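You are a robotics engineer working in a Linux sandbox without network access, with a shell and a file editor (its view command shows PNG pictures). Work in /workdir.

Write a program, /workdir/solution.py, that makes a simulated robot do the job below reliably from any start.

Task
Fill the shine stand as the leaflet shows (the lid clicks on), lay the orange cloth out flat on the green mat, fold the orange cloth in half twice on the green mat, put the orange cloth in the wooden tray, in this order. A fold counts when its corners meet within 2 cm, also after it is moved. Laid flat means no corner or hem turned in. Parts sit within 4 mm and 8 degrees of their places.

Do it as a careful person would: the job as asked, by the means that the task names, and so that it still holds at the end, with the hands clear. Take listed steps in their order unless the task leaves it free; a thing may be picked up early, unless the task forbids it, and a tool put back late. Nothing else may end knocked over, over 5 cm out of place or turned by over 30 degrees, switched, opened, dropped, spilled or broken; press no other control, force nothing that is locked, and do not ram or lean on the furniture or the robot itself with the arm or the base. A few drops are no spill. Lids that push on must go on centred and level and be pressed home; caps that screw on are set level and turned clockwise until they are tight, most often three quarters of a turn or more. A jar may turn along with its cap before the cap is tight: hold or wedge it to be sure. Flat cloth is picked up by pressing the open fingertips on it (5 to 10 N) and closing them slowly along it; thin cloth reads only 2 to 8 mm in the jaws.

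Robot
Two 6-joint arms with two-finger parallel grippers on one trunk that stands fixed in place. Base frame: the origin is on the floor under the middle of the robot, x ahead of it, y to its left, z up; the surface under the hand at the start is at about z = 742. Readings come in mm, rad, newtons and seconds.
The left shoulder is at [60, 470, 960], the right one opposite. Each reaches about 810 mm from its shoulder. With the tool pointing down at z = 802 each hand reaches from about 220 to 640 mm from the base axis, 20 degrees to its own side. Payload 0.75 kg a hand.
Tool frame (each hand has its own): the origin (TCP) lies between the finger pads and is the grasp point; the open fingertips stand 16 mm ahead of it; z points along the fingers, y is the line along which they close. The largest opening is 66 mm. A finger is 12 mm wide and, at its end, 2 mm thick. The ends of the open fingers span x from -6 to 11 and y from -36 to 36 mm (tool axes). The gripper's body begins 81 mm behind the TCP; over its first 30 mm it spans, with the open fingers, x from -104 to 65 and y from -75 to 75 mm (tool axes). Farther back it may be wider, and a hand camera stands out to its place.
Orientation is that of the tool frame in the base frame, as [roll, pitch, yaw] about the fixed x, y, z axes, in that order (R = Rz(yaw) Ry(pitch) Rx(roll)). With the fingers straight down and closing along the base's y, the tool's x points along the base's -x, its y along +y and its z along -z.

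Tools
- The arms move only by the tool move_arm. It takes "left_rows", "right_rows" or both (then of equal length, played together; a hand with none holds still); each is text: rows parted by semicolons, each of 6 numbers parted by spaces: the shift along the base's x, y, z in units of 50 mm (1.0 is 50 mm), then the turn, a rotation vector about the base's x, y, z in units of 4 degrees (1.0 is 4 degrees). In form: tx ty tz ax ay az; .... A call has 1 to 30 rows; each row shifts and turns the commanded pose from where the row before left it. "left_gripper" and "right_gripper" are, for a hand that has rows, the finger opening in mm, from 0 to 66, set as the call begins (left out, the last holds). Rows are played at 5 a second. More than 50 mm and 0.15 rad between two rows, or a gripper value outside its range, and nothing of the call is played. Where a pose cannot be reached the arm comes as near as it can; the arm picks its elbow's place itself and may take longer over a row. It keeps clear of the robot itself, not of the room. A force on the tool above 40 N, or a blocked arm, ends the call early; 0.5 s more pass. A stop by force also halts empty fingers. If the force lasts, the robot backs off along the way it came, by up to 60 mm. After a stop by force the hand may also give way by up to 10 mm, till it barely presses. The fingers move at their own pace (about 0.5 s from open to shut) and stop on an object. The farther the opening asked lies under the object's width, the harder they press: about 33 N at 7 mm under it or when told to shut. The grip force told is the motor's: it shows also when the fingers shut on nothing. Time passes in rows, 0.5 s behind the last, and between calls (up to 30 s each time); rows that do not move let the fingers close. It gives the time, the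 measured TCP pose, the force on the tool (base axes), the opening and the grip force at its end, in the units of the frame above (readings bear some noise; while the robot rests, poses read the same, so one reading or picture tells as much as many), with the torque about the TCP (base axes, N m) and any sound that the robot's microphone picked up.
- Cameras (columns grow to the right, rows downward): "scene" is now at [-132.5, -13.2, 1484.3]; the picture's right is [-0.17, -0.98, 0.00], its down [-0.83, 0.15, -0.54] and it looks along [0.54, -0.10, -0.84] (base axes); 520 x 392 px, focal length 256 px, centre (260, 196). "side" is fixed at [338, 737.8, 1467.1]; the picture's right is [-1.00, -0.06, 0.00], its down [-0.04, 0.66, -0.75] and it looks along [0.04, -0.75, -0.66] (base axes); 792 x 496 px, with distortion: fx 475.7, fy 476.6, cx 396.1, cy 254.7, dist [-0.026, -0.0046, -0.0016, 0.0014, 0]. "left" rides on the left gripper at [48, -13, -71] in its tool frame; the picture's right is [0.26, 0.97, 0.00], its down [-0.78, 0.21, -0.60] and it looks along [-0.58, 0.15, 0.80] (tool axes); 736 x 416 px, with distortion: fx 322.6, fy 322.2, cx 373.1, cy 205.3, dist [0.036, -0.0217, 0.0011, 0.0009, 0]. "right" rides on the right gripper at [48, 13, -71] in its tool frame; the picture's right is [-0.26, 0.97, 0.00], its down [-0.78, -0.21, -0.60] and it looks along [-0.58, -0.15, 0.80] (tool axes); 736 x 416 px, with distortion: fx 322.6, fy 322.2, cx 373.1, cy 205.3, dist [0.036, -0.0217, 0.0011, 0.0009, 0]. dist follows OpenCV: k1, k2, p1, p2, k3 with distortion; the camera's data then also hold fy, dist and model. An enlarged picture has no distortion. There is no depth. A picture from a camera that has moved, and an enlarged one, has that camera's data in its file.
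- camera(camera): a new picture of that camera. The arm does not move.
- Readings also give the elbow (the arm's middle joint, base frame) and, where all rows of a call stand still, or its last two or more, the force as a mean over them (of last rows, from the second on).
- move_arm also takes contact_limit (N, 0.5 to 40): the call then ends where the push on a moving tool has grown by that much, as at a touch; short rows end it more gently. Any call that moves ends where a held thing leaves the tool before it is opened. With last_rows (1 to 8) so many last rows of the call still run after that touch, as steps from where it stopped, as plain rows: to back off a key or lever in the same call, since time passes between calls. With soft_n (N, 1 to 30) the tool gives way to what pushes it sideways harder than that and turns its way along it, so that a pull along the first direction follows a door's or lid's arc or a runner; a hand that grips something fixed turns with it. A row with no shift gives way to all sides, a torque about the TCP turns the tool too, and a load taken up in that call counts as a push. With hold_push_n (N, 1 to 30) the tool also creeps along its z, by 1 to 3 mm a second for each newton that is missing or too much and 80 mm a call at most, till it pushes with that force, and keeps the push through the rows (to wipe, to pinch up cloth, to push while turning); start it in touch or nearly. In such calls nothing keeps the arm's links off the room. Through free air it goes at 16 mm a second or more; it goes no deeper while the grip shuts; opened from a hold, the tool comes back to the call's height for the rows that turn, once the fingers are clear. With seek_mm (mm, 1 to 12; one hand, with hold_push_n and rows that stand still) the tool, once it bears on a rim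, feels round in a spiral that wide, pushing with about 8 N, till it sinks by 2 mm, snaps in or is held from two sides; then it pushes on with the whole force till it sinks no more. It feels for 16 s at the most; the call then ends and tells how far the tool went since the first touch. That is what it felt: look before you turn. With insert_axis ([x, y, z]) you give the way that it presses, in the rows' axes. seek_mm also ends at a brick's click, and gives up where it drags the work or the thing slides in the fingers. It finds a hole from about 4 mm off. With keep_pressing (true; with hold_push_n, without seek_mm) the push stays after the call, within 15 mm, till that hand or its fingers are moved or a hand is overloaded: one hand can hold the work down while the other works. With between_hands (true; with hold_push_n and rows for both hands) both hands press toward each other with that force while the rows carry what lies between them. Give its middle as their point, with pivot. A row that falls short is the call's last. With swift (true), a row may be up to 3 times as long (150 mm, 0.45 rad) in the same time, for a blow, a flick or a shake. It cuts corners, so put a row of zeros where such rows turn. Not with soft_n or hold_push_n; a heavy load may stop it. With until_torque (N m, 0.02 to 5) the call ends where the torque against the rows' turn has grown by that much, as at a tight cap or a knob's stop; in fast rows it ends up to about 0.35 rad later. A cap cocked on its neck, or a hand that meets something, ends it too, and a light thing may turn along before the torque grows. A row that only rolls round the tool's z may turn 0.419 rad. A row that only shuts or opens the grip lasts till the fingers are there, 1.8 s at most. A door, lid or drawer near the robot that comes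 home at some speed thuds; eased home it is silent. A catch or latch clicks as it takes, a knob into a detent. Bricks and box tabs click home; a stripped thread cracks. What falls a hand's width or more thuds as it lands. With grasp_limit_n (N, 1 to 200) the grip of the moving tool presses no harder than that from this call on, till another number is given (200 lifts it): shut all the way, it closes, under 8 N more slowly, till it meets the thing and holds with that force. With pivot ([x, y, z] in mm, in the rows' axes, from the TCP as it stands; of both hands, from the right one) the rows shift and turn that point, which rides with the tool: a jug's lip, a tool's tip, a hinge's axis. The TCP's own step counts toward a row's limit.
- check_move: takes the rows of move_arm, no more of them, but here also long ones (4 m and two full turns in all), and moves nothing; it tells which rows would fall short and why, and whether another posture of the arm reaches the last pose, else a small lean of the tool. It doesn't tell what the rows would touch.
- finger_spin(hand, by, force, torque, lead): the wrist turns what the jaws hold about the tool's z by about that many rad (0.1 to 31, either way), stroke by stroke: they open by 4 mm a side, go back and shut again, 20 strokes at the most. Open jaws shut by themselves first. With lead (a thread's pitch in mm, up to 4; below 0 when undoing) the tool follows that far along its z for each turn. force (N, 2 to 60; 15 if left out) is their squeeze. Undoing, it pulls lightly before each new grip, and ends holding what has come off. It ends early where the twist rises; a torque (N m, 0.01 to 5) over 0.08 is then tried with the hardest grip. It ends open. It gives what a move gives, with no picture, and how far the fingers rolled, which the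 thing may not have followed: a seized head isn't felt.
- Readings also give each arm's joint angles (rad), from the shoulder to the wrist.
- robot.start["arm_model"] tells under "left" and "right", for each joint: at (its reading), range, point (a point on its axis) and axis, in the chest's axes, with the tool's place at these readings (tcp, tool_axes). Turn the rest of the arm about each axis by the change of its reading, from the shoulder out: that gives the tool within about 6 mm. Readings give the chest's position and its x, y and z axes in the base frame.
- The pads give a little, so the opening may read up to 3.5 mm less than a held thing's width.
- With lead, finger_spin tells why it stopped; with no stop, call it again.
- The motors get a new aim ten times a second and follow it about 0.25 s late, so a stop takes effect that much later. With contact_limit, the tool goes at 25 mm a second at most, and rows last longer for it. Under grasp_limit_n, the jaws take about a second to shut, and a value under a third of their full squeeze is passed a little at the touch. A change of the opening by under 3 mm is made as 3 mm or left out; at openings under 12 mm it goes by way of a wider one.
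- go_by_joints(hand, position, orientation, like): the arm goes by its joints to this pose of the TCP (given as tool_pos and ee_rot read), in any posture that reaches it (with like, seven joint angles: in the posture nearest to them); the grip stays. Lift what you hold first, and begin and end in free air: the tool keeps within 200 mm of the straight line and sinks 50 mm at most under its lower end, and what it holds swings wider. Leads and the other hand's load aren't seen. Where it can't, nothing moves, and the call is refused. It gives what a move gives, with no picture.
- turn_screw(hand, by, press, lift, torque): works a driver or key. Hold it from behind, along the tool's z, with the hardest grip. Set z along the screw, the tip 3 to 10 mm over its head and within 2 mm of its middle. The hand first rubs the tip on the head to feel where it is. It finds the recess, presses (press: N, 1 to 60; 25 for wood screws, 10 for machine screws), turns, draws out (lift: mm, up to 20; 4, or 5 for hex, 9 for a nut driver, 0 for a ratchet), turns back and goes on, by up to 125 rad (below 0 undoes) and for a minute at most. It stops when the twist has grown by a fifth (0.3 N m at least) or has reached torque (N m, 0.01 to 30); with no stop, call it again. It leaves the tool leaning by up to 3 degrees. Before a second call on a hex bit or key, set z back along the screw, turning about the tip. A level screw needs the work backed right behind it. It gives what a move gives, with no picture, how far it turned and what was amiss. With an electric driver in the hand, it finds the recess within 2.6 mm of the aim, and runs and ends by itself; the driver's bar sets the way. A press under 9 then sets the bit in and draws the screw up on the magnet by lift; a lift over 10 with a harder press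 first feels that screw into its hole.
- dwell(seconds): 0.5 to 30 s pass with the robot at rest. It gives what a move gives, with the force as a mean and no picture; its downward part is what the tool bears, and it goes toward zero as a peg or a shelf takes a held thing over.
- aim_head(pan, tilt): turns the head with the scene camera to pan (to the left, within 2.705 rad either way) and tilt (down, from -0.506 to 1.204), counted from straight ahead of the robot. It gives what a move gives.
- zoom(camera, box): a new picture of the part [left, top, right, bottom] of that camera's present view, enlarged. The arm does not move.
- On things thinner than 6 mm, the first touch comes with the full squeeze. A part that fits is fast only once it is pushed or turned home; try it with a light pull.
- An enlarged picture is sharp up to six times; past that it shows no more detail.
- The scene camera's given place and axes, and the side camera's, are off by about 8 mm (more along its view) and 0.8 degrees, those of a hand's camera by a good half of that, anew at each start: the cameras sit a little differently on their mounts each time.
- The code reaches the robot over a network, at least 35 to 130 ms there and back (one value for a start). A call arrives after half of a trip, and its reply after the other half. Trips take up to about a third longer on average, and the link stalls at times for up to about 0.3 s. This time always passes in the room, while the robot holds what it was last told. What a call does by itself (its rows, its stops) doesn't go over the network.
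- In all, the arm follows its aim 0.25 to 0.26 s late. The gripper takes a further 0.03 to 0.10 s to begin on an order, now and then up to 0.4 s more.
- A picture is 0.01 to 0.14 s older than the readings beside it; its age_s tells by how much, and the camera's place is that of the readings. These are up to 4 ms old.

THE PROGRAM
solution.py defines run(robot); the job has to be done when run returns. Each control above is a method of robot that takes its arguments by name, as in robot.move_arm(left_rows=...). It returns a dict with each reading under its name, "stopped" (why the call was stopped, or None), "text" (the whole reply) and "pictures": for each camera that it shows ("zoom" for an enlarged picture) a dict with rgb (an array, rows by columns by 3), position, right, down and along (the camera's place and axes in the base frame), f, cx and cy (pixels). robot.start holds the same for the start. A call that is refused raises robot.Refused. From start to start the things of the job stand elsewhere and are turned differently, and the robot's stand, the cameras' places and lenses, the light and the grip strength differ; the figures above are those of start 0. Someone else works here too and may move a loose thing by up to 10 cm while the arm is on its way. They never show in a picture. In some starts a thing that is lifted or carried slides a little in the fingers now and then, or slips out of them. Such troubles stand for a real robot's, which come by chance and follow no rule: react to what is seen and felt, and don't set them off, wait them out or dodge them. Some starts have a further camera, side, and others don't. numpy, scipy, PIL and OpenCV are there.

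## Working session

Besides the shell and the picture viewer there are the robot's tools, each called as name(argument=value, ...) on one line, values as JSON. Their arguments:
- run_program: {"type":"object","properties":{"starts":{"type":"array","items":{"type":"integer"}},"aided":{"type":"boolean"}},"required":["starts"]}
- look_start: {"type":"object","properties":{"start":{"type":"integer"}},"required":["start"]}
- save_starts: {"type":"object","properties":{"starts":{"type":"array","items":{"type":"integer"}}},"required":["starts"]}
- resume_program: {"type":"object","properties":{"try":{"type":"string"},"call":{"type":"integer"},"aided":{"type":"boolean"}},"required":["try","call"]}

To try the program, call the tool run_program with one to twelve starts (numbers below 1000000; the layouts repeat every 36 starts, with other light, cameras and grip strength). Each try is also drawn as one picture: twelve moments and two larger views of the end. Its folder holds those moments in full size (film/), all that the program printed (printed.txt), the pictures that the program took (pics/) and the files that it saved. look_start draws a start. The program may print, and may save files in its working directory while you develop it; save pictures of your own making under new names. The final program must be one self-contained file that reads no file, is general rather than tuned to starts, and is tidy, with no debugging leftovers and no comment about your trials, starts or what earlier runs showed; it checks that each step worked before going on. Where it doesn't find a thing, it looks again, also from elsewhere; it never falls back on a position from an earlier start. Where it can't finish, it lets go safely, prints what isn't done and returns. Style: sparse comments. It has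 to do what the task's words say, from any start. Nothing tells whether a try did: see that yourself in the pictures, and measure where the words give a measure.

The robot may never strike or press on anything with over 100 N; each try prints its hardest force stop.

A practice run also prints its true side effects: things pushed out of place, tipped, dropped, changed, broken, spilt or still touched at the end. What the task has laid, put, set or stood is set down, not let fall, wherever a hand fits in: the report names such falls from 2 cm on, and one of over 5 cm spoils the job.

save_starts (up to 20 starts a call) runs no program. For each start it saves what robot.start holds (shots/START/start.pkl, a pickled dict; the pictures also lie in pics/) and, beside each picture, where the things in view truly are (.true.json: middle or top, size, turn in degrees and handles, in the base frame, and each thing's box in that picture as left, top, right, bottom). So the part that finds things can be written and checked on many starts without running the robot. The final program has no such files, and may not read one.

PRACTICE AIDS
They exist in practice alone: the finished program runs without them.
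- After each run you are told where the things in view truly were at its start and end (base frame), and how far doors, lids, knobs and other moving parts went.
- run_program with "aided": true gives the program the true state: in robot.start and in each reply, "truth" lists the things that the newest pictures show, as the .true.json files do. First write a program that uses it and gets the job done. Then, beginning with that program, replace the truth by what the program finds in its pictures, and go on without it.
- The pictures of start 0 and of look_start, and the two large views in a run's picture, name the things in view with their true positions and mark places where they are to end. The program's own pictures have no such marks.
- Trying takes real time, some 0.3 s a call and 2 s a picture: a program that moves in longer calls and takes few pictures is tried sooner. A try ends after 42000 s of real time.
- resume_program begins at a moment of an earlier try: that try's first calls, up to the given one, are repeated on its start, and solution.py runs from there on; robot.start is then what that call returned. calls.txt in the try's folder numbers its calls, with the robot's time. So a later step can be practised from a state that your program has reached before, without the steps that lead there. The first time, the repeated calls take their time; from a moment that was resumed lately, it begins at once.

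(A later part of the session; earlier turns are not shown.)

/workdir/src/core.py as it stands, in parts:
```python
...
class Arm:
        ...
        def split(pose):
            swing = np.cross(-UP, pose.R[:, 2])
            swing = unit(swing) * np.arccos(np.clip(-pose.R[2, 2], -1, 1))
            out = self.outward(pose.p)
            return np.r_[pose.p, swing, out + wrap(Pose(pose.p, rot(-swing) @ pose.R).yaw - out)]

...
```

View /workdir/runs/102_start696/film.png

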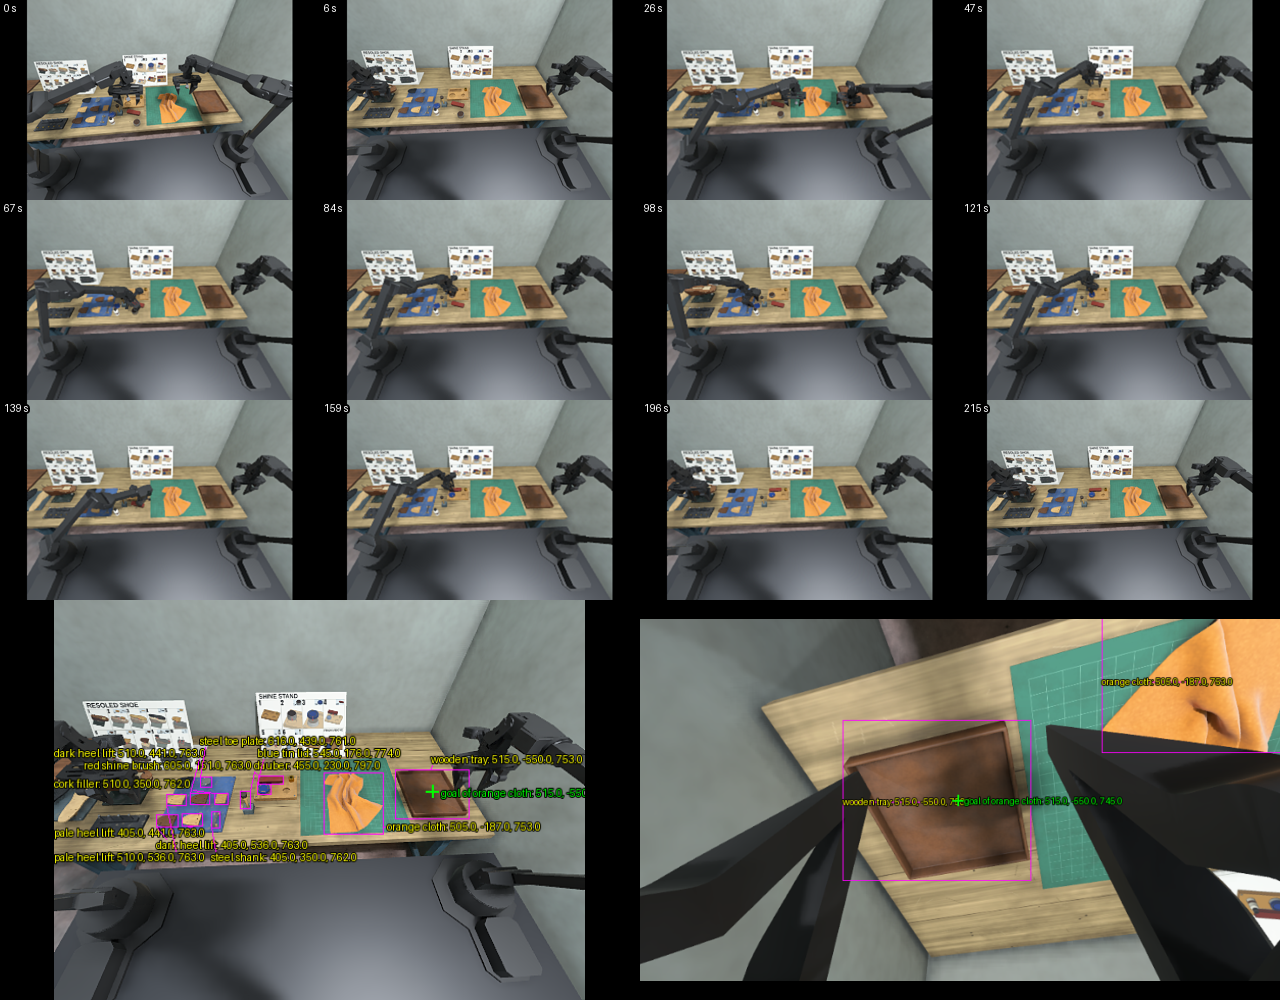

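```bash
cd /workdir; grep -A22 "plan brush" runs/102_start464/log.txt | cut -c1-160; for s in 457 493; do grep -A50 "plan dauber" runs/102_start$s/log.txt | cut -c1-160 | sed '/ALL FILLED/q'; done
```

```text
plan brush [-12.  10.  -9.   0.  22.]
lean 0.2
  near 1.0 [-1.9  0.8  0.3] TRUE 2.3 -1.1 -0.3 t0
  shut 93 l 0.5 0.4 -0.1 F1 -2 3 o34.1
  in hand 0.98 [-2.2 -0.1  0.4] [ 0.   0.1 -0.2] TRUE 0.1 -1.0 0.2 t11
  down 9.2 101 l 0.7 0.9 3.7 F2 0 4 o34.1
  stir 102 l 4.0 0.6 6.1 F13 -6 -2 o34.1
  down 4.9 103 l 1.8 -0.1 3.0 F-9 3 6 o34.1
  down 4.8 104 l 2.0 -0.3 4.4 F1 2 7 o34.1
  placed 0.71 [0.9 0.5 3.5] [ 4.7  0.  -1.4] TRUE -0.0 -0.0 5.0 t6
    bottle 1.0    dauber 0.76
plan bottle [11. 12.  9.  0. 22.]
lean 0
  near 0.91 [-0.4 -0.  -0.4] TRUE -0.0 -0.6 0.4 t0
  shut 118 l 0.8 0.8 0.1 F-1 1 4 o30.0
  in hand 0.91 [-0.9  0.4  0.3] [-0.2  0.   0. ] TRUE -1.3 -0.6 0.6 t0
  down 3.7 126 l 0.3 0.7 -1.8 F2 0 1 o30.0
  down -0.4 127 l 0.3 0.3 2.8 F0 0 5 o30.0
  placed 0.8 [-0.2  0.5 -1.1] [-0.3  0.  -0. ] TRUE -1.1 0.0 0.0 t0
    dauber 0.75
plan dauber [ 7.  9. 10.  0. 40.]
lean 0
  near 0.75 [-0.3 -0.4 -0.5] TRUE 0.3 0.2 0.5 t0
plan dauber [12. 12. 11.  0. 28.]
lean 0
  near 0.68 [-0.   0.7 -1.5] TRUE 0.1 -0.5 1.5 t0
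  shut 140 l 1.1 -0.9 0.0 F0 0 3 o23.0
  in hand 0.89 [ 0.8  0.4 -1.2] [ 0.3 -2.2 -0.1] TRUE -1.2 -0.7 1.1 t1
  down 28.2 148 l 2.5 -2.0 2.7 F0 1 7 o22.7
  stir 149 l 2.5 -2.3 9.7 F10 -6 1 o22.7
  down 27.9 150 l 1.3 -1.4 4.3 F0 0 7 o22.7
  stir 151 l 2.4 -1.5 9.7 F9 -6 2 o22.7
  down 27.5 152 l 0.9 -0.0 4.1 F-5 3 5 o22.7
  stir 153 l 2.6 -1.3 9.6 F9 -5 2 o22.7
  down 27.1 154 l 1.0 -0.5 4.2 F-5 3 5 o22.7
  stir 155 l 3.0 -0.8 9.6 F9 -7 0 o22.7
  down 26.5 156 l 2.3 -0.1 4.0 F1 0 7 o22.7
  in hand 0.82 [-1.2  0.1 -1.4] [-0.9  1.9  0. ] TRUE -0.7 -0.8 0.9 t4
  down 28.5 164 l 1.9 -0.7 3.0 F2 -2 5 o22.7
  stir 165 l 2.4 -1.6 9.6 F8 -6 1 o22.7
  down 28.1 166 l 1.7 -0.6 4.4 F-4 2 4 o22.7
  stir 167 l 2.9 -1.8 9.6 F9 -5 2 o22.7
  down 27.8 168 l 1.0 -0.2 4.3 F1 1 4 o22.7
  stir 169 l 2.6 -0.2 9.8 F9 -5 1 o22.7
  down 27.8 170 l 0.7 0.9 4.5 F-7 5 2 o22.7
  stir 171 l 3.9 -0.1 9.4 F9 -6 1 o22.7
  down 26.9 172 l 2.2 0.5 3.9 F0 2 4 o22.7
  in hand 0.87 [-0.4 -0.3 -2. ] [-1.   1.2  0. ] TRUE -0.6 -0.5 1.3 t3
  down 27.4 180 l 0.3 -0.0 1.9 F0 -1 3 o22.7
  down 23.2 181 l 0.5 0.1 0.3 F2 1 2 o22.7
  down 18.3 182 l -0.3 0.5 -0.4 F-2 1 2 o22.7
  down -0.8 183 l 0.7 -0.4 0.7 F0 0 3 o22.7
  placed 1.0 [ 0.9 -0.3 -1.7] [ 0.4  0.9 -0. ] TRUE 0.1 -1.5 0.0 t0
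ALL FILLED
plan dauber [12. 12. 11.  0. 28.]
lean 0
  near 0.71 [-0.3  0.6 -1.3] TRUE 0.6 -0.4 1.3 t0
  shut 138 l 0.9 1.0 -0.8 F0 0 3 o22.9
  in hand 0.92 [ 0.3  0.3 -0.9] [ 0.8 -1.7 -0.1] TRUE 0.2 -0.0 0.4 t1
  down 29.2 146 l 0.7 -2.3 3.7 F-2 1 5 o22.9
  stir 147 l 2.9 -3.4 9.5 F8 -7 2 o22.9
  down 28.8 148 l 0.5 -1.3 4.4 F7 -6 3 o22.9
  stir 149 l 2.3 -1.7 9.5 F9 -6 1 o22.9
  down 28.4 150 l 0.7 -0.3 4.4 F-1 0 5 o22.9
  stir 151 l 2.9 -2.2 9.5 F9 -6 1 o22.9
  down 27.8 152 l 0.5 -0.2 4.3 F-5 3 4 o22.7
  stir 153 l 3.6 -2.6 9.6 F8 -6 2 o22.7
  down 27.4 154 l 1.7 -1.0 4.3 F8 -4 2 o22.7
  in hand 0.88 [-1.3  0.2 -1. ] [-1.5  3.1  0. ] TRUE -1.1 0.3 0.6 t6
  down 29.1 161 l 0.4 -0.9 3.6 F-2 0 4 o22.7
  stir 162 l 3.3 -2.6 9.7 F8 -6 1 o22.7
  down 28.5 163 l 2.0 -0.8 4.2 F0 0 5 o22.7
  stir 164 l 2.7 -1.6 10.1 F7 -5 1 o22.7
  down 28.4 165 l 1.0 -0.3 4.3 F-5 4 5 o22.7
  stir 166 l 3.3 -2.3 9.7 F9 -5 1 o22.7
  down 27.8 167 l 1.3 -0.0 4.3 F-4 3 5 o22.7
  stir 168 l 3.3 -2.5 9.6 F8 -4 1 o22.7
  down 27.1 169 l 1.9 -0.6 4.2 F-5 3 5 o22.7
  in hand 0.94 [-0.5 -0.1 -2. ] [-0.1  2.   0. ] TRUE -0.7 -0.5 0.9 t4
  down 27.4 177 l 0.7 -0.3 1.9 F1 0 1 o22.7
  down 23.8 178 l 0.7 -0.3 0.9 F1 -1 1 o22.7
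  down 19.5 179 l 1.3 -0.5 0.2 F0 -1 1 o22.7
  down -0.7 180 l 1.1 -0.1 0.8 F2 1 3 o22.7
  placed 0.97 [ 1.   0.1 -1.2] [-0.1  1.1  0. ] TRUE 1.3 -0.5 0.0 t1
ALL FILLED
```

```bash
cd /workdir; cat src/cloth.py
```

```text
from devlib import *
from calib import *
from clothvis import *
from things import *
from pair import *

# ---------------------------------------------------------------- handling the cloth

BITE, INSET = 36.0, 16.0  # how much cloth a pinch takes up, and how far from a corner it is made
HALF_FOLDED = np.array([148, 88, 0])  # half the sides of the cloth when it is folded once
HOLDING, TWO_LAYERS = 0.8, 2.05  # least jaw readings with cloth between the fingers
SCOOP = 42.0  # the least slope at which the hand clears the mat
SKEW = 20.0  # degrees by which the left hand points past a fold, to keep its body off the stand
END_INSET = 32.0  # how far from the cloth's end the left hand takes the first fold
P = {}  # DEV


class Mishap(Trouble):
    """Something that a new attempt may put right."""


class Miss(Mishap):
    """A mishap that leaves the cloth's folds as they were."""


def hem_frame(a, b):
    """The frame between two points, with a on its +y side."""
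    return Pose(at_height((a + b) / 2, MAT_Z), rot_z(heading(a - b) - np.pi / 2))


def touching(arm, tip, yaw):
    axes = arm.easy_tool(tip + FINGERTIP[2] * UP, yaw).R
    return Pose(tip - axes @ FINGERTIP + 6 * abs(axes[2, 0]) * UP, axes)


def scooping(frame, spot, roll=0.0, opening=0.0, slope=SCOOP, yaw=0.0):
    """The hand pointing along the frame's y and down, with its lower fingertip at spot."""
    roll, slope, yaw = np.radians([roll, slope, yaw])
    axes = frame.R @ rot_z(yaw) @ rot([-np.pi / 2 - slope, 0, 0]) @ rot_z(np.pi + roll)
    return Pose(frame.apply(spot) - axes @ (FINGERTIP - [0, np.sign(axes[2, 1]) * opening / 2, 0]), axes)


class Hem:
    """An edge of the cloth between the two hands; the x of its frames points into the cloth."""

    def __init__(self, rig, span):
        self.rig, self.span = rig, span
        self.loose = 0.0  # how much more than usual of the cloth hangs past the fingers

    def at(self, frame, x, z, roll=0.0, wider=0.0):
        half = (self.span + wider) / 2
        return hands_at(self.rig.arms, frame, [[x, half, z], [x, -half, z]], np.radians(roll))

    def go(self, *stations, **options):
        go(self.rig, *stations, **options)

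    def carry(self, frame, *places, **options):
        carry(self.rig, *(self.at(frame, *place) for place in places), **options)

    def release(self, frame):
        self.carry(frame, (28, 16.5, 35), step=8)
        self.go(self.at(frame, 28, 16.5, 35), grip=44)
        self.go({arm: arm.aim.shifted(-35 * arm.aim.R[:, 2]) for arm in self.rig.arms}, step=12)
        self.leave(frame, 40)

    def leave(self, frame, x):
        self.go(self.at(frame, x, 70), self.at(frame, x, 150, wider=40), step=25)
        self.rig.park()


def go(rig, *stations, **options):
    for arm, pose in (place for station in stations for place in station.items()):
        if clearance(pose, rig.obstacles, hand_points(40)) < -3:
            raise Mishap("something is in the way of the %s hand" % arm.side)
        if not arm.reaches(pose, 1):
            raise Mishap("the %s hand does not reach that far" % arm.side)
    if not rig.move({arm: [station[arm] for station in stations] for arm in stations[0]}, **options):
        raise Mishap("a move was cut short")


def carry(rig, *stations, **options):
    go(rig, *stations, **options)
    if min(arm.opening for arm in stations[0]) < HOLDING:
        raise Mishap("the cloth slipped out of the fingers")


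def raised(station, height):
    return {arm: arm.eased(pose.shifted(height * UP), 9) for arm, pose in station.items()}


def drag(rig, stations, force):
    """Draws the pressing fingertips along and takes them clear; how far the cloth got is for the eyes to tell."""
    with suppress(Mishap):
        go(rig, *stations, push=-force * UP, rest=1)
    end = {arm: arm.aim for arm in stations[0]}
    go(rig, raised(end, 20), raised(end, 120), step=20)
    rig.park()


def let_go(rig):
    """Lowers any cloth that is held, opens the hands and takes them clear."""
    holding = [arm for arm in rig.arms if HOLDING < arm.opening < 13]
    if holding:
        room = min(arm.aim.apply(hand_points(40))[:, 2].min() for arm in holding) - MAT_Z
        rig.move({arm: [arm.eased(arm.aim.shifted(min(26 - room, 0) * UP))] for arm in holding}, step=15)
        rig.move({arm: [arm.aim] for arm in holding}, grip=40)
    for arm in rig.arms:
        if arm.aim.p[2] < MAT_Z + 160:
            back = arm.aim.shifted(-40 * arm.aim.R[:, 2])
            rig.move({arm: [arm.eased(back), arm.eased(back.shifted(100 * UP))]}, step=15)
    rig.park()


class Folding:
    def __init__(self, rig, mat):
        self.rig, self.mat = rig, mat
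        self.left, self.right = rig.arms
        # Where the cloth lies for its second fold: within reach of both hands.
        self.crosswise = Pose([max(524, mat.p[0] - 60), mat.p[1] + 10 + 0.15 * (mat.p[0] - 495), MAT_Z])
        self.tray = None
        self.round, self.leeway = 0, 0.0  # the leeway is for small flaws that outlast turning the cloth over
        self.overhang = 0.0  # of the first fold's upper right corner, which hides the lower one

    def see(self, point=None, radius=330, height=2):
        return see_cloth(self.rig, self.mat, point, radius, height)

    def press(self, shape, station, force):
        """Sets the fingertips on the cloth, unless it has been moved."""
        rig = self.rig
        go(rig, raised(station, 16))
        rig.settle(raised(station, 14), 1.5, 3)
        if shape and not shape.still_in(rig.head_view(shape.centre, 260), self.mat):
            raise Miss("the cloth was moved")
        go(rig, station, step=5, free=False)
        go(rig, station, rows=2, push=-force * UP)

    def pinch(self, shape, station):
        self.press(shape, station, 7)
        go(self.rig, station, rows=2, push=-7 * UP, grip=0, grasp_limit_n=200)
        st(self.rig, 'shut', *station)  # DEV
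        try:
            carry(self.rig, raised(station, 33), step=15)
        except Mishap:
            raise Miss("the pinch missed")
        finally: st(self.rig, 'lift', *station)  # DEV

    def scoop(self, arm, fold, slope, depth, back=0):
        """Slips a finger under the pinned cloth's fold and grips its faces; the fold's y points into the cloth."""
        rig = self.rig

        def at(x, y, z):
            return {arm: scooping(fold, [x, y, z], 180 * (arm is self.left), 26, slope, SKEW * (arm is self.left))}

        go(rig, at(0, -10, 12), grip=26)
        rig.settle(at(0, -10, 9), 1.5, 2)
        go(rig, at(0, -7, 1.5), rows=2, free=False)
        self.dev(arm.side[0] + '0', fold, arm)  # DEV
        # Moving to and fro, the finger slides under the fold instead of pushing it along.
        strokes = [*zip((12, -12) * 4 + (0,), np.linspace(-4, depth, 9)), (0, depth), (0, depth - back)]
        go(rig, *(at(x, y, 1.5 + max(y, 0) / 20) for x, y in strokes), step=12, rest=1, free=False)
        self.dev(arm.side[0] + '1', fold, arm); snap(rig, 'h' + arm.side[0], fold.p, 90)  # DEV
        go(rig, {arm: arm.aim}, rows=2, grip=0, grasp_limit_n=200, free=False)
        self.dev(arm.side[0] + '2', fold, arm); snap(rig, 'g' + arm.side[0], fold.p, 90); st(rig, 'shut', arm)  # DEV
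        if arm.opening < HOLDING:
            raise Miss("the fold was not caught")

    def attempt(self, step, shape):
        for _ in range(3):
            try:
                return step(shape)
            except Miss as miss:
                print("Trying again:", miss)
                log('SAY', step.__name__, miss)  # DEV
                let_go(self.rig)
                shape = self.see()
        return step(shape)

    def take_corners(self, shape):
        """Pinches the two corners of the nearest short hem."""
        corners = [corner for corner in shape.corners if corner.angle < 2.2 and corner.bluntness < 8]
        pairs = [(a, b) for a in corners for b in corners if 230 < (b.index - a.index) % len(shape.edge) < 335
                 and norm(a.p - b.p) > 170 and unit(a.p - b.p)[1] > 0.35]
        if not pairs:
            raise Miss("no two corners of the cloth are in sight")
        pair = min(pairs, key=lambda pair: pair[0].p[0] + pair[1].p[0] - pair[0].p[1] + pair[1].p[1])
        grips = {}
        for arm, corner, side in zip(self.rig.arms, pair, (1, -1)):
            frame = Pose(corner.p, rot_z(corner.inward + side * np.pi / 4))
            twist = wrap(frame.yaw) + side * np.pi / 2 - arm.outward(corner.p)
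            grips[arm] = max((hand_at(arm, frame @ Pose([BITE / 2 - 2, -side * INSET, 0], rot_z(turn)), 1.5 * UP, side)
                              for turn in np.clip(twist + np.arange(5) * 0.15, -2.9, 2.9) - twist),
                             key=lambda grip: min(clearance(grip, self.rig.obstacles, hand_points(40)), 12))
        go(self.rig, raised(grips, 110), grip=BITE + 4)
        self.pinch(shape, grips)
        return hem_frame(pair[0].p, pair[1].p), Hem(self.rig, CLOTH_WIDTH - 2 * INSET - 4)

    def over_hem(self, shape, x, opening):
        """Brings the hands over the near corners, x from the hem; returns the hem's frame and the hem."""
        left, right = (corner.p for corner in shape.extremes()[:2])
        frame, hem = hem_frame(left, right), Hem(self.rig, norm(left - right) - 2 * INSET)
        hem.go(hem.at(frame, x, 150, wider=60), hem.at(frame, x, 70, wider=10), grip=opening)
        return frame, hem

    def take_hem(self, shape):
        """Pinches two corners; of a cloth that has been folded the upper ones, with all fingers on that layer."""
        if not (self.round and shape.is_doubled()):
            return self.take_corners(shape)
        if np.diff(shape.box()[1]) < 0:
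            shape = self.turn_back(shape)
        frame, hem = self.over_hem(shape, 29, BITE + 4)
        frame, hem.span = frame @ Pose([0, -4, 0]), hem.span - 8
        self.pinch(shape, hem.at(frame, 29, 3))
        if max(arm.opening for arm in self.rig.arms) > 3.1:
            raise Miss("both layers came up")
        hem.loose = 12.0
        return frame, hem

    def spread(self, shape):
        """Lifts the cloth by two corners and lays it down from the far end."""
        mat = self.mat
        _, hem = self.take_hem(shape)
        # The farther the mat is from the left shoulder, the more the cloth is turned and shifted toward that.
        shoulder = self.left.shoulder + self.left.calibration[12:]
        remote, utmost = np.clip((norm((mat.p - shoulder)[:2]) - [720, 800]) / [70, 15], 0, 1)
        frame = mat @ Pose([max(-217 + 17 * remote - 4 * utmost, 250 - mat.p[0]), -8, 0], rot_z(0.13 * remote))
        start = frame @ Pose([0, 12 - 8 * remote + 12 * utmost, 0])
        aside = start.local(shoulder) - [0, hem.span / 2, 0]
        far = min(425 - 10 * remote, mat.p[0] + 205 - frame.p[0], aside[0] + np.sqrt(790 ** 2 - aside[1] ** 2))
        outermost = Pose([far, hem.span / 2, 0])
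        start = start @ outermost.turned(0.07 * utmost) @ outermost.inverse()
        log('far', far)  # DEV
        hem.carry(start, (170, 200), (230, 350), (far, 346), step=30, rest=7)
        hem.go(hem.at(start, far, 329), hem.at(start, min(far - 60, 340), 282), hem.at(frame, 100, 70), step=25)
        hem.carry(frame, (62 + hem.loose, 40, 35), step=18)
        hem.release(frame @ Pose([10 + hem.loose, 0, 0]))
        return self.see()

    def smooth(self, shape):
        """Stretches the creases out of the near corners by opening the fingers on them."""
        frame, hem = self.over_hem(shape, 21, 31)
        self.press(shape, hem.at(frame, 21, 1.5), 6)
        hem.go(hem.at(frame, 18, 1.5), rows=2, push=-6 * UP, grip=42)
        hem.leave(frame, 18)
        return self.see()

    def flatten(self, shape):
        for _ in range(2):
            if shape.area > 0.92 * CLOTH_WIDTH * CLOTH_LENGTH:
                shape = self.smooth(shape)
                if shape.is_flat(self.leeway):
                    return shape
        raise Mishap("the cloth does not lie flat")

    def lay_free_hem(self, frame, hem):
        """Lifts the cloth and lays its hanging half down in front; returns where that hem lies."""
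        hem.span -= 5
        hem.carry(frame, (110, 170), (130, 300), (120, 352), step=30)
        place = Pose([max(360, self.mat.p[0] - 140), min(-60, self.mat.p[1] + 40), MAT_Z], self.mat.R)
        hang, half = CLOTH_LENGTH - BITE, CLOTH_LENGTH / 2
        hem.carry(place, (-85, hang + 40), step=30, rest=5)
        # The hanging hem is brushed along the mat, so that it cannot tuck under.
        hem.carry(place, (-85, hang + 24), (33, hang - 25), (half + 8, hang - half + 12), step=25, rest=2)
        return place

    def turn_over(self, shape):
        """Opens the cloth out so that its other hem comes to lie in front."""
        frame, hem = self.take_hem(shape)
        place = self.lay_free_hem(Pose(frame.p, self.mat.R), hem)
        hem.carry(place, (130, 90), (92, 22), step=18)
        hem.go(hem.at(place, 92, 22), grip=44)
        hem.leave(place, 92)
        return self.see()

    def fold_once(self, shape):
        """Lifts the near hem, lays the far one down in front, and brings the near one back onto it."""
        if not shape.is_flat(self.leeway):
            shape = self.flatten(shape)
        frame, hem = self.over_hem(shape, BITE / 2 - 2, BITE + 4)
        self.pinch(shape, hem.at(frame, BITE / 2 - 2, 1.5))
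        if min(arm.opening for arm in self.rig.arms) < TWO_LAYERS - 0.1:
            raise Miss("only the very hem was caught")
        place = self.lay_free_hem(frame, hem)
        laid = self.see(place.p, 200)
        ends = [laid.corner_toward(place, (-1, side)).p for side in (1, -1)]
        note(self, 'lay1', laid, place, ends)  # DEV
        slant = shape.slant()
        frame = hem_frame(*ends) @ (Pose([-4, -8.5, 0], rot_z(0.023)) if slant > 0 else Pose([-4, 1, 0]))
        hem.carry(frame, (120, 108), (79, 76, 17), (50, 44, 35), step=18)
        hem.release(frame)
        shape = self.see(place.apply([60, 0, 0]), 210, 4)
        gaps = np.subtract([corner.p for corner in shape.extremes()[:2]], ends) @ frame.R
        log('gaps', slant, I(gaps[:, :2]))  # DEV
        self.overhang = np.clip(2.5 - gaps[1, 0], -2.5, 14)
        if max(norm(gaps).max() - 22, -16 - gaps[int(slant > 0), 0]) > self.leeway or not shape.is_folded_once():
            note(self, 'bad1', shape, self.mat)  # DEV
            raise Mishap("the corners of the first fold do not meet")
        return shape

    def swing(self, shape, start, goal):
        """Slides the folded cloth from pose to pose under two fingertips; its hems are on their -y side."""
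        rig = self.rig
        # Far from its shoulder, the left wrist would straighten out.
        nearer = np.interp(norm((self.crosswise.p - self.left.shoulder)[:2]), [775, 805], [7, 29])

        def on(part):
            frame = start.moved(part * start.twist_to(goal))
            reach, (x, y, _) = np.abs(frame.R) @ HALF_FOLDED, frame.p
            if part:
                frame = Pose([max(x, 295 + reach[0]), min(y, self.mat.p[1] + 222 - reach[1]), MAT_Z], frame.R)
< truncated lines 310-315 >
...g, [on(part) for part in np.linspace(0, 1, 25)[1:]], 6)
        turned = self.see(goal.p, 230, 3)
        box, sides = turned.box()
        if sides.argmax() != np.abs(goal.R[:, 0]).argmax() or abs(box.yaw) > 0.25:
            raise Mishap("the cloth did not turn")
        return turned

    def turn(self, shape):
        """Turns the folded cloth till its hems lie to the right."""
        left, right = (corner.p for corner in shape.extremes()[:2])
        return self.swing(shape, Pose(left, rot_z(heading(right - left))) @ Pose(HALF_FOLDED), self.crosswise)

    def turn_back(self, shape):
        goal = Pose([self.mat.p[0] - 70, min(-60, self.mat.p[1] + 50), MAT_Z], rot_z(-np.pi / 2))
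        return self.swing(shape, shape.box()[0], goal)

    def dev(self, name, frame, arm=None):  # DEV
        arm = arm or self.right; view = hand_view(self.rig, arm); cv2.imwrite('v_%s.png' % name, view.rgb[..., ::-1]); keep(name, view, frame, true_corners(self), arm.pose)  # DEV
        log('TR', name, I(frame.local(true_corners(self))), 'tip', I(frame.local(arm.pose.apply(FINGERTIP))), 'lag', I(arm.aim.twist_to(arm.pose)[:3]), 'F', I(arm.force), [round(a.opening, 1) for a in self.rig.arms])  # DEV

    def pinching(self, frame, spot, tilt, roll=0.0):
        skew, roll, tilt = np.radians([SKEW, roll, tilt])
        return hand_at(self.left, frame @ Pose(spot, rot_z(skew)), np.zeros(3), 0, roll, tilt)

    def take_end(self, shape):
        """Lifts the near end by its fold, slips a finger under it and follows the edge to the corners."""
        rig, left, right = self.rig, self.left, self.right
        spine, near, far, _ = (corner.p for corner in shape.extremes())
        laid = Pose(near, rot_z(heading(far - near)))
        x = laid.local(spine)[0] + END_INSET
        fold = Pose(shape.edge_at(laid, x), laid.R @ rot_z(np.pi))
        span = laid.local(fold.p)[1] - 19
        pin = {right: scooping(laid, [x, span - 40, 3], slope=44)}
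        if not rig.jump_near(right, scooping(laid, [x, 60, 90], slope=38), True):
            raise Miss("the wrist did not turn")
        go(rig, {left: self.pinching(laid, [x, span, 120], 25), **raised(pin, 50)}, grip={left: 26, right: 0})
        self.press(shape, pin, 8)
        self.scoop(left, fold, np.interp(norm((fold.p - left.shoulder)[:2]), [660, 700], [56, 50]), 21, 9)
        span += 7
        carry(rig, {left: self.pinching(laid, [x, span - 16, 24], 40)}, step=8)
        self.dev('t0', laid)  # DEV
        go(rig, raised(pin, 15), {right: scooping(laid, [x, 55, 33], slope=44)}, step=12)
        top = laid.apply([x, span - 12, 52])
        carry(rig, {left: self.pinching(laid, laid.local(top), 42, 6)}, step=5)
        corner = Pose(self.see(near + [0, 50, 0], 130).corner_toward(laid, (-1, -1)).p, laid.R)
        x, y, _ = corner.local(top)
        snap(rig, 'up', near + [0, 50, 0], 130); log('TR up', I(corner.local(true_corners(self))), 'span', round(y), I(laid.local(corner.p)))  # DEV
        return (corner, y + 24, *self.trace(corner, x, y + 24))

    def trace(self, corner, held_x, span):
        """Follows the lifted edge to its corners and grips them; returns how far they stand out of the grip."""
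        rig, left, right = self.rig, self.left, self.right
        x, y = 0.7 * (held_x - END_INSET), span - 44

        def tracing(x, y, z, yaw=-66, slope=38, roll=50):
            return scooping(corner, [x, y, z], roll, 66, slope, yaw)

        go(rig, {right: tracing(-14, 10, 40, -45, 34, 5)}, {right: tracing(x - 20, y - 16, 22)}, grip=66, step=15)
        rig.settle({right: tracing(x - 16, y, 8)}, 2, 2)
        go(rig, {right: tracing(x + 32, y - 6, 8)}, step=8)
        self.dev('t1', corner); snap(rig, 'in', corner.p + [0, 70, 0], 130)  # DEV
        last = (28, 29, 6)
        go(rig, {left: self.pinching(corner, [held_x, span - 14, 44], 30, -5),
                 right: tracing(38, 34, 7, -55, 36, 0)}, step=5)
        self.dev('t2', corner)  # DEV
        go(rig, {left: self.pinching(corner, [held_x, span - 10, 34], 24, -12),
                 right: tracing(*last, 0, 40, 0)}, rows=12)
        self.dev('t3', corner)  # DEV
        go(rig, {right: scooping(corner, last, 0, 34, 40)}, rows=2, grip=0, grasp_limit_n=200)
        if right.opening < HOLDING:
            raise Miss("the corners were not caught")
        held = self.see(corner.p, 110, 21)
        ray = held.view.pose.p - at_height(held.corner_toward(corner, (-1, -1)).p, MAT_Z + 21)
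        eye, ray = right.pose.local(held.view.pose.p), ray @ right.pose.R
        aside, _, deep = (eye - ray * eye[1] / ray[1] - FINGERTIP) * [1, 1, -1]
        true = (right.pose.local(true_corners(self))[[0, 3]] - FINGERTIP) * [1, 1, -1]  # DEV
        log('TR held', I([aside, deep]), I(true), round(right.opening, 1)); note(self, 'held', held, corner)  # DEV
        if right.opening < TWO_LAYERS or aside + deep > 75 or deep < 4:
            raise Mishap("the corners did not come up together")
        return min(aside, 5 + 0.72 * aside), min(deep, 38)

    def fold_again(self, shape):
        """Turns the near half over onto the far one, like a page."""
        rig, left, right = self.rig, self.left, self.right
        if norm(shape.centre - self.crosswise.p) > 30:
            shape = self.swing(shape, shape.box()[0], self.crosswise)
        corner, span, aside, deep = self.take_end(shape)

        def both(frame, x, z, roll, spine=None):
            edge = rot_y(np.radians(roll))[:, 0]
            ahead = np.clip(frame.local(spine.p)[0] - 26, -30, 35) if spine else 0
            spot = 9 * edge + [x + ahead, span - deep - 10 * edge[0] ** 2, z]
            # The left wrist cannot roll as far as the right one.
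            slope = np.interp(roll, [0, 30, 55, 90, 126, 144, 162, 172], [62, 41, 28, 20, 37, 53, 65, 70])
            angles = 180 - min(roll, 45 + roll / 2), 0, slope, 180 + SKEW * (roll == 0)
            return {left: left.unwound(left.eased(scooping(frame, spot, *angles), 13)),
                    right: scooping(frame, [x, 0, z], roll, 0, SCOOP - 31 * edge[2] ** 2)}

        # The right wrist can roll right over only once it is bent forward again.
        lifted = both(corner @ Pose([0, 24, 0]), 20, 50, 0)
        lifted[right] = lifted[right].shifted(10 * corner.R[:, 1])
        carry(rig, {**lifted, right: right.straightened(lifted[right], -0.2)}, rows=12, free=False)
        if not rig.jump(right, right.straightened(lifted[right], 0.2)):
            raise Mishap("the wrist did not turn")
        snap(rig, 'sw1', corner.p + [0, 70, 0], 130); st(rig, 'sw1'); log('TR sw1', I(corner.local(true_corners(self))))  # DEV
        carry(rig, lifted, rows=12, free=False)
        start = Pose([max(self.mat.p[0] - 260, 264), corner.p[1] + 20, MAT_Z], corner.R)
        carry(rig, both(start, 55, 80, 30), both(start, 0, 105, 55), step=12, rest=1)
        laid = self.see(start.apply([170, 60, 0]), 170, 3)
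        goal, spine = (Pose(far_corner(laid.edge, corner, side), corner.R) for side in (-1, 1))
        note(self, 'apex', laid, goal); g0, s0 = goal, spine  # DEV
        offset, radius = Pose([-15 - 0.4 * aside, 18.5 + 0.3 * deep + 0.6 * self.overhang, 0]), 150 - aside
        arc = [(-radius * (1 + 0.96 * np.cos(angle)), 0.88 * radius * np.sin(angle) + 8, np.degrees(angle))
               for angle in np.linspace(0.4, 0.9, 6) * np.pi]
        carry(rig, *(both(goal @ offset, *point, spine) for point in arc), step=15, rest=2)
        # The lower half is drawn along a little.
        goal = corner_under_hand(rig, right, self.mat, goal @ Pose([-19, -6, 0]))
        spine = corner_under_hand(rig, left, self.mat, spine @ Pose([4, -4, 0]))
        log('TR drift', I(g0.local(goal.p)[:2]), I(g0.local([s0.p, spine.p])[:, :2])); snap(rig, 'lowh', goal.apply([-60, 70, 0]), 150); log('TR low', I(goal.local(true_corners(self)))); self.place = goal  # DEV
        place = goal @ offset
        carry(rig, both(place, -3, 20, 172, spine), step=8)
        go(rig, {left: left.aim}, grip=22)
        way_out = -24 * left.aim.R[:, 2], [-20, 14, 110]
        go(rig, *({left: left.unwound(left.aim.shifted(shift))} for shift in way_out), step=12)
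        rig.park(left)
        rig.settle({right: scooping(place, [0, 0, 14], 175)}, 1.0, 3)
        self.dev('set', goal)  # DEV
        go(rig, {right: scooping(place, [0, 0, 14], 175, 14)}, grip=14)
        go(rig, {right: scooping(place, [0, -deep - 16, 16], 175, 14)}, step=6)
        self.dev('out', goal)  # DEV
        go(rig, {right: right.aim.shifted(110 * UP)})
        rig.park()
        shape = self.see(goal.apply([-75, 85, 0]), 170, 6)
        log('is_folded2', I(shape.box()[1]), round(shape.area / shape.box()[1].prod(), 2), int(shape.creases(25)), int(shape.creases(35)), I(goal.local(shape.extremes()[2].p)))  # DEV
        if not shape.is_folded_twice():
            note(self, 'bad2', shape, self.mat)  # DEV
            raise Trouble("the corners of the second fold do not meet")
        return shape

    def pat(self, shape):
        """Presses the four corners down onto each other."""
        frame = Pose(shape.extremes()[2].p, shape.box()[0].R @ rot_z(0.75 * np.pi))
        station = {self.right: hand_at(self.right, frame, [30, 0, 5], -1)}
        go(self.rig, raised(station, 110), raised(station, 26), grip=34)
        self.press(shape, station, 8)
        go(self.rig, raised(station, 20), raised(station, 110), step=15)
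        self.rig.park()
        return self.see(shape.centre, 170, 6)

    def fold(self):
        """Lays the cloth flat and folds it twice, starting afresh where a step goes wrong."""
        steps = [self.spread, self.flatten, self.fold_once, self.turn, self.fold_again, self.pat]
        step = None
        for round_ in range(5):
            if round_ < P.get('round', 0): continue  # DEV
            self.round, self.leeway = round_, 6.0 * (round_ >= 2)
            try:
                shape = self.see()
                if step in steps[-2:] and shape.is_folded_twice():
                    return
                # Turned over twice, the cloth has had each hem hanging free, and lies on the same face again.
                for step in [self.turn_over] * 2 * (round_ in (2, 4)) + steps:
                    if P.get('fail') == step.__name__: P['fail'] = None; raise Mishap('forced')  # DEV
                    shape = self.attempt(step, shape)
                    report(self, step.__name__, shape)  # DEV
                return
            except Mishap as mishap:
                print("Laying the cloth out again:", mishap)
                log('SAY', step.__name__, mishap)  # DEV
                let_go(self.rig)
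        raise Trouble("the cloth could not be folded neatly")

    def find_tray(self):
        """Where the tray stands now; its frame is turned least from the base's axes."""
        middle = self.mat.apply([0, -350, 0])
        for view, radius in zip(outlooks(self.rig, middle, 260), (260, 420, 420)):
            fits = [TRAY.refine([view], self.tray)] if self.tray else []
            pose, support = max(fits + [TRAY.search(view, middle, (radius, radius))], key=lambda fit: fit[1])
            log('tray', round(support, 2), pose and self.mat.local(pose.p))  # DEV
            if support > TRAY.enough:
                self.tray = pose
                return Pose(at_height(pose.p, MAT_Z), rot_z(wrap(pose.yaw, np.pi / 2)))
        raise Mishap("the wooden tray was not found")

    def slide(self, shape, start, goal):
        """Slides the folded cloth from pose to pose under the open fingers."""
        rig, right = self.rig, self.right

        def on(part):
            return {right: hand_at(right, start.moved(part * start.twist_to(goal)), [-10, 0, 5], -1)}

        go(rig, raised(on(0), 120), grip=60)
        self.press(shape, on(0), 7)
        drag(rig, [on(part) for part in np.linspace(0, 1, 21)[1:]], 7)

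    def face_tray(self, shape):
        """Turns the folded cloth till its last fold faces the tray."""
        tray = self.find_tray()
        x = np.clip(tray.p[0], 410, max(460, self.mat.p[0] - 90))
        goal = Pose([x, min(-45, self.mat.p[1] + 120), MAT_Z], self.mat.R @ rot_z(np.pi / 2))
        box, sides = shape.box()
        self.slide(shape, box.turned(np.pi / 2 * (sides[0] > sides[1])), goal)
        turned = self.see(goal.p, 170, 6)
        box, sides = turned.box()
        if sides[0] < sides[1] or not -0.55 < box.yaw < 0.35:
            raise Miss("the cloth did not turn")
        return turned

    def stow(self, shape):
        """Pins the folded cloth, slips a finger under its last fold, and draws it into the tray by that."""
        rig, left, right = self.rig, self.left, self.right
        tray, box = self.find_tray(), shape.box()[0]
        spine = Pose(shape.edge_at(box.turned(np.pi), 0), box.R)

        def at(frame, y, z, slope, opening=0.0):
            return {right: scooping(frame, [0, y, z], 0, opening, slope)}

        pin = {left: touching(left, spine.apply([0, 64, 6]), left.outward(spine.p) + 1.2)}
        go(rig, {**raised(pin, 110), **at(spine, -30, 110, 50, 26)}, grip={left: 0, right: 26})
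        self.press(shape, pin, 8)
        self.scoop(right, spine, 38, 19)
        go(rig, raised(pin, 20), raised(pin, 120), step=20)
        rig.park(left)
        carry(rig, at(spine, 10, 30, 45), at(tray, 160, 50, 55), step=12)
        tray = self.find_tray()
        carry(rig, at(tray, 80, 50, 60), at(tray, 0, 36, 68), step=12)
        snap(rig, 'h2', tray.apply([0, 80, 0]), 150); log('TR tow', spread(true_corners(self), 2), I(tray.local(true_corners(self))))  # DEV
        carry(rig, at(tray, -42, 20, 74), at(tray, -50, 9, 75), step=8)
        go(rig, at(tray, -62, 9, 75, 22), grip=22)
        go(rig, at(tray, -74, 32, 82, 22), at(tray, -60, 130, 90), step=15)
        rig.park()
        return tray

    def put_away(self):
        for _ in range(3):
            try:
                shape = self.attempt(self.face_tray, self.see(None, 280, 6))
                report(self, 'face', shape)  # DEV
                tray = self.attempt(self.stow, shape)
            except Mishap as mishap:
                print("Trying again:", mishap)
                log('SAY stow', mishap)  # DEV
                let_go(self.rig)
                continue
            for _ in range(3):
                stowed = see_cloth_in_tray(self.rig, tray, shape)
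                if stowed is None or box_distance(tray.local(stowed.centre), TRAY.half, 0) > -45:
                    break
                report(self, 'stow', stowed); log('in tray', round(box_distance(tray.local(stowed.edge), TRAY.half, 0).max()), I(stowed.box()[1]))  # DEV
                if box_distance(tray.local(stowed.edge), TRAY.half, 0).max() < -2:
                    return
                self.slide(None, *(Pose(p + 6 * UP, tray.R @ rot_z(np.pi / 2)) for p in (stowed.centre, tray.p)))
        raise Trouble("the cloth does not lie in the tray")
```

```bash
cd /workdir; cat > tmp/placed.py <<'E'
import glob,re,numpy as np,collections
np.set_printoptions(precision=1,suppress=True,linewidth=170)
D=collections.defaultdict(list)
for f in sorted(glob.glob('runs/*/log.txt')):
    if int(f[5:8])<72: continue
    part=None;h=None
    for l in open(f):
        if l.startswith('plan'): part=l.split('[')[0][5:].strip()
        if l.startswith('  down') or l.startswith('  stir'):
            if l.startswith('  down'): h=float(l.split()[1])
        if l.startswith('  placed'):
            m=re.findall(r'\[([^\]]*)\]',l); t=l.split('TRUE')
            if len(t)<2: continue
            tr=t[1].replace('t','').split()
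            D[part].append((f[5:17],[float(l.split()[1])]+[float(x) for x in m[0].split()]+[float(x) for x in m[1].split()]+[float(x) for x in tr]+[h if h is not None else 0]))
for p,v in D.items():
    a=np.array([x[1] for x in v]); good=(np.abs(a[:,9])<1.6)&(np.hypot(a[:,7],a[:,8])<4)
    print(p,len(a),good.sum()); g=a[good]
    print('  good: sup min',g[:,0].min(),'xy max',np.sort(np.hypot(g[:,1],g[:,2]))[-3:],'z',np.sort(g[:,3])[[0,1,2,-3,-2,-1]],'tilt',np.sort(np.hypot(g[:,4],g[:,5]))[-4:],'h',np.sort(g[:,-1])[-6:])
    for x,k in zip(v,good):
        if not k: print('  BAD',x[0],np.array(x[1]))
E
python3 tmp/placed.py
```

```text
wax tin 121 121
  good: sup min 0.58 xy max [2.6 2.6 2.7] z [-1.1 -0.6 -0.6  0.8  1.   1. ] tilt [2.2 2.3 2.6 2.6] h [2.2 2.3 2.3 2.4 2.4 2.5]
tin lid 121 120
  good: sup min 0.66 xy max [2.1 2.1 2.6] z [-0.8 -0.8 -0.7  0.7  0.9  1. ] tilt [1.7 1.8 2.2 2.3] h [2.4 2.4 2.5 2.5 2.5 2.5]
  BAD 080_start77/ [ 0.7 -3.1  0.   0.  -1.2 -1.9  0.  -4.1  0.1  0.   0.   2.3]
brush 126 125
  good: sup min 0.59 xy max [2.2 2.6 2.7] z [-1.7 -1.6 -1.6  1.   1.   1.1] tilt [5.5 5.6 5.7 5.8] h [2.3 2.4 2.4 2.4 2.5 2.5]
  BAD 102_start464 [ 0.7  0.9  0.5  3.5  4.7  0.  -1.4 -0.  -0.   5.   6.   4.8]
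bottle 119 119
  good: sup min 0.64 xy max [2.  2.  2.1] z [-1.1 -1.1 -1.   0.7  0.9  1.1] tilt [0.9 1.1 1.1 1.1] h [1.7 2.2 2.4 2.4 2.5 3.2]
dauber 119 119
  good: sup min 0.63 xy max [2.1 2.3 2.7] z [-4.7 -3.1 -2.3  2.4  2.4  4.3] tilt [2.  2.3 2.4 3. ] h [0.7 0.7 0.8 0.9 1.3 1.5]
```

```bash
cd /workdir; cat >> tmp/placed.py <<'E'
for x in sorted(D['brush'],key=lambda x:-np.hypot(x[1][4],x[1][5]))[:12]: print(x[0],np.array(x[1]))
print(np.sort([np.hypot(x[1][4],x[1][5]) for x in D['brush']]))
for x in sorted(D['dauber'],key=lambda x:-abs(x[1][3]))[:6]: print(x[0],np.array(x[1]))
E
python3 tmp/placed.py | tail -26
```

```text
  BAD 102_start464 [ 0.7  0.9  0.5  3.5  4.7  0.  -1.4 -0.  -0.   5.   6.   4.8]
bottle 119 119
  good: sup min 0.64 xy max [2.  2.  2.1] z [-1.1 -1.1 -1.   0.7  0.9  1.1] tilt [0.9 1.1 1.1 1.1] h [1.7 2.2 2.4 2.4 2.5 3.2]
dauber 119 119
  good: sup min 0.63 xy max [2.1 2.3 2.7] z [-4.7 -3.1 -2.3  2.4  2.4  4.3] tilt [2.  2.3 2.4 3. ] h [0.7 0.7 0.8 0.9 1.3 1.5]
072_start7/l [ 0.9 -1.7  1.   0.2  0.1  5.8  0.  -1.   0.4  0.   0.   2.1]
072_start7/l [ 0.8 -1.1  0.6  0.6  0.2  5.7 -0.3 -0.  -0.6  0.   0.   0.4]
072_start0/l [ 0.9  0.7  0.4 -0.3 -0.3  5.6 -0.4  0.7 -0.3  0.   0.   0.7]
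072_start9/l [ 0.8 -1.5  1.   0.  -0.7  5.5 -0.6 -1.4  0.1  0.   0.   1.9]
072_start7/l [ 0.8 -1.7 -0.1  0.4  0.1  5.4 -0.1 -1.  -0.6  0.   0.   1.6]
072_start7/l [ 0.9 -1.6  0.6  0.2  0.   5.4  0.2 -1.  -0.6  0.   0.   1.2]
072_start6/l [ 0.8 -0.8  0.8 -0.6 -0.5  4.9 -0.6 -0.8  0.9  0.   0.   1.3]
072_start16/ [ 0.8 -1.6  1.1  0.1  0.2  4.9  0.  -1.1  0.5  0.   0.   1.5]
072_start5/l [ 0.8  0.9 -0.9 -0.9 -1.2  4.6 -1.2  0.7 -1.1  0.   0.   1.3]
072_start9/l [ 0.8  0.2  1.4  0.3 -0.4  4.7 -0.4  0.5  1.1  0.   0.   0.7]
102_start464 [ 0.7  0.9  0.5  3.5  4.7  0.  -1.4 -0.  -0.   5.   6.   4.8]
072_start3/l [ 0.8 -0.9  0.7  0.4 -0.5  4.6 -0.5 -0.4  0.1  0.   0.   0.8]
[0.  0.  0.  0.  0.  0.  0.  0.  0.1 0.1 0.1 0.1 0.1 0.1 0.1 0.1 0.1 0.1 0.1 0.1 0.1 0.2 0.2 0.2 0.2 0.2 0.2 0.2 0.2 0.2 0.2 0.2 0.2 0.2 0.2 0.2 0.2 0.3 0.3 0.3 0.3 0.3
 0.3 0.3 0.3 0.4 0.4 0.4 0.4 0.4 0.4 0.4 0.4 0.4 0.4 0.5 0.5 0.5 0.5 0.6 0.6 0.6 0.6 0.6 0.6 0.7 0.7 0.8 0.8 0.8 0.8 0.8 0.8 0.8 0.8 0.8 0.8 0.9 0.9 0.9 0.9 0.9 0.9 0.9
 0.9 0.9 0.9 0.9 1.  1.  1.  1.  1.  1.  1.  1.1 1.1 1.1 1.1 1.2 1.2 1.2 1.3 1.3 1.5 1.5 1.6 1.7 1.9 2.1 2.3 4.4 4.4 4.5 4.6 4.7 4.7 4.8 4.9 4.9 5.4 5.4 5.5 5.6 5.7 5.8]
102_start732 [ 0.7  2.7 -0.5 -4.7  0.6  2.9  0.  -0.  -0.1  0.   0.   0.5]
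080_start79/ [ 0.7 -1.8  0.3  4.3 -0.3 -2.  -0.   0.4  0.5  0.   1.  -0.5]
100_start104 [ 0.8  1.6 -0.3 -3.1  0.3  1.7  0.  -1.1 -0.6  0.   1.  -0.1]
084_start196 [ 0.7 -1.4  0.2  2.4 -0.2 -1.5 -0.  -0.2  0.7  0.   1.  -0.5]
088_start227 [ 0.8 -1.2 -0.1  2.4  0.1 -1.2 -0.   0.5  0.   0.   1.  -0.7]
100_start32/ [ 0.7  1.8 -0.1 -2.3  0.1  2.   0.  -0.  -0.4  0.   0.   1.5]
```

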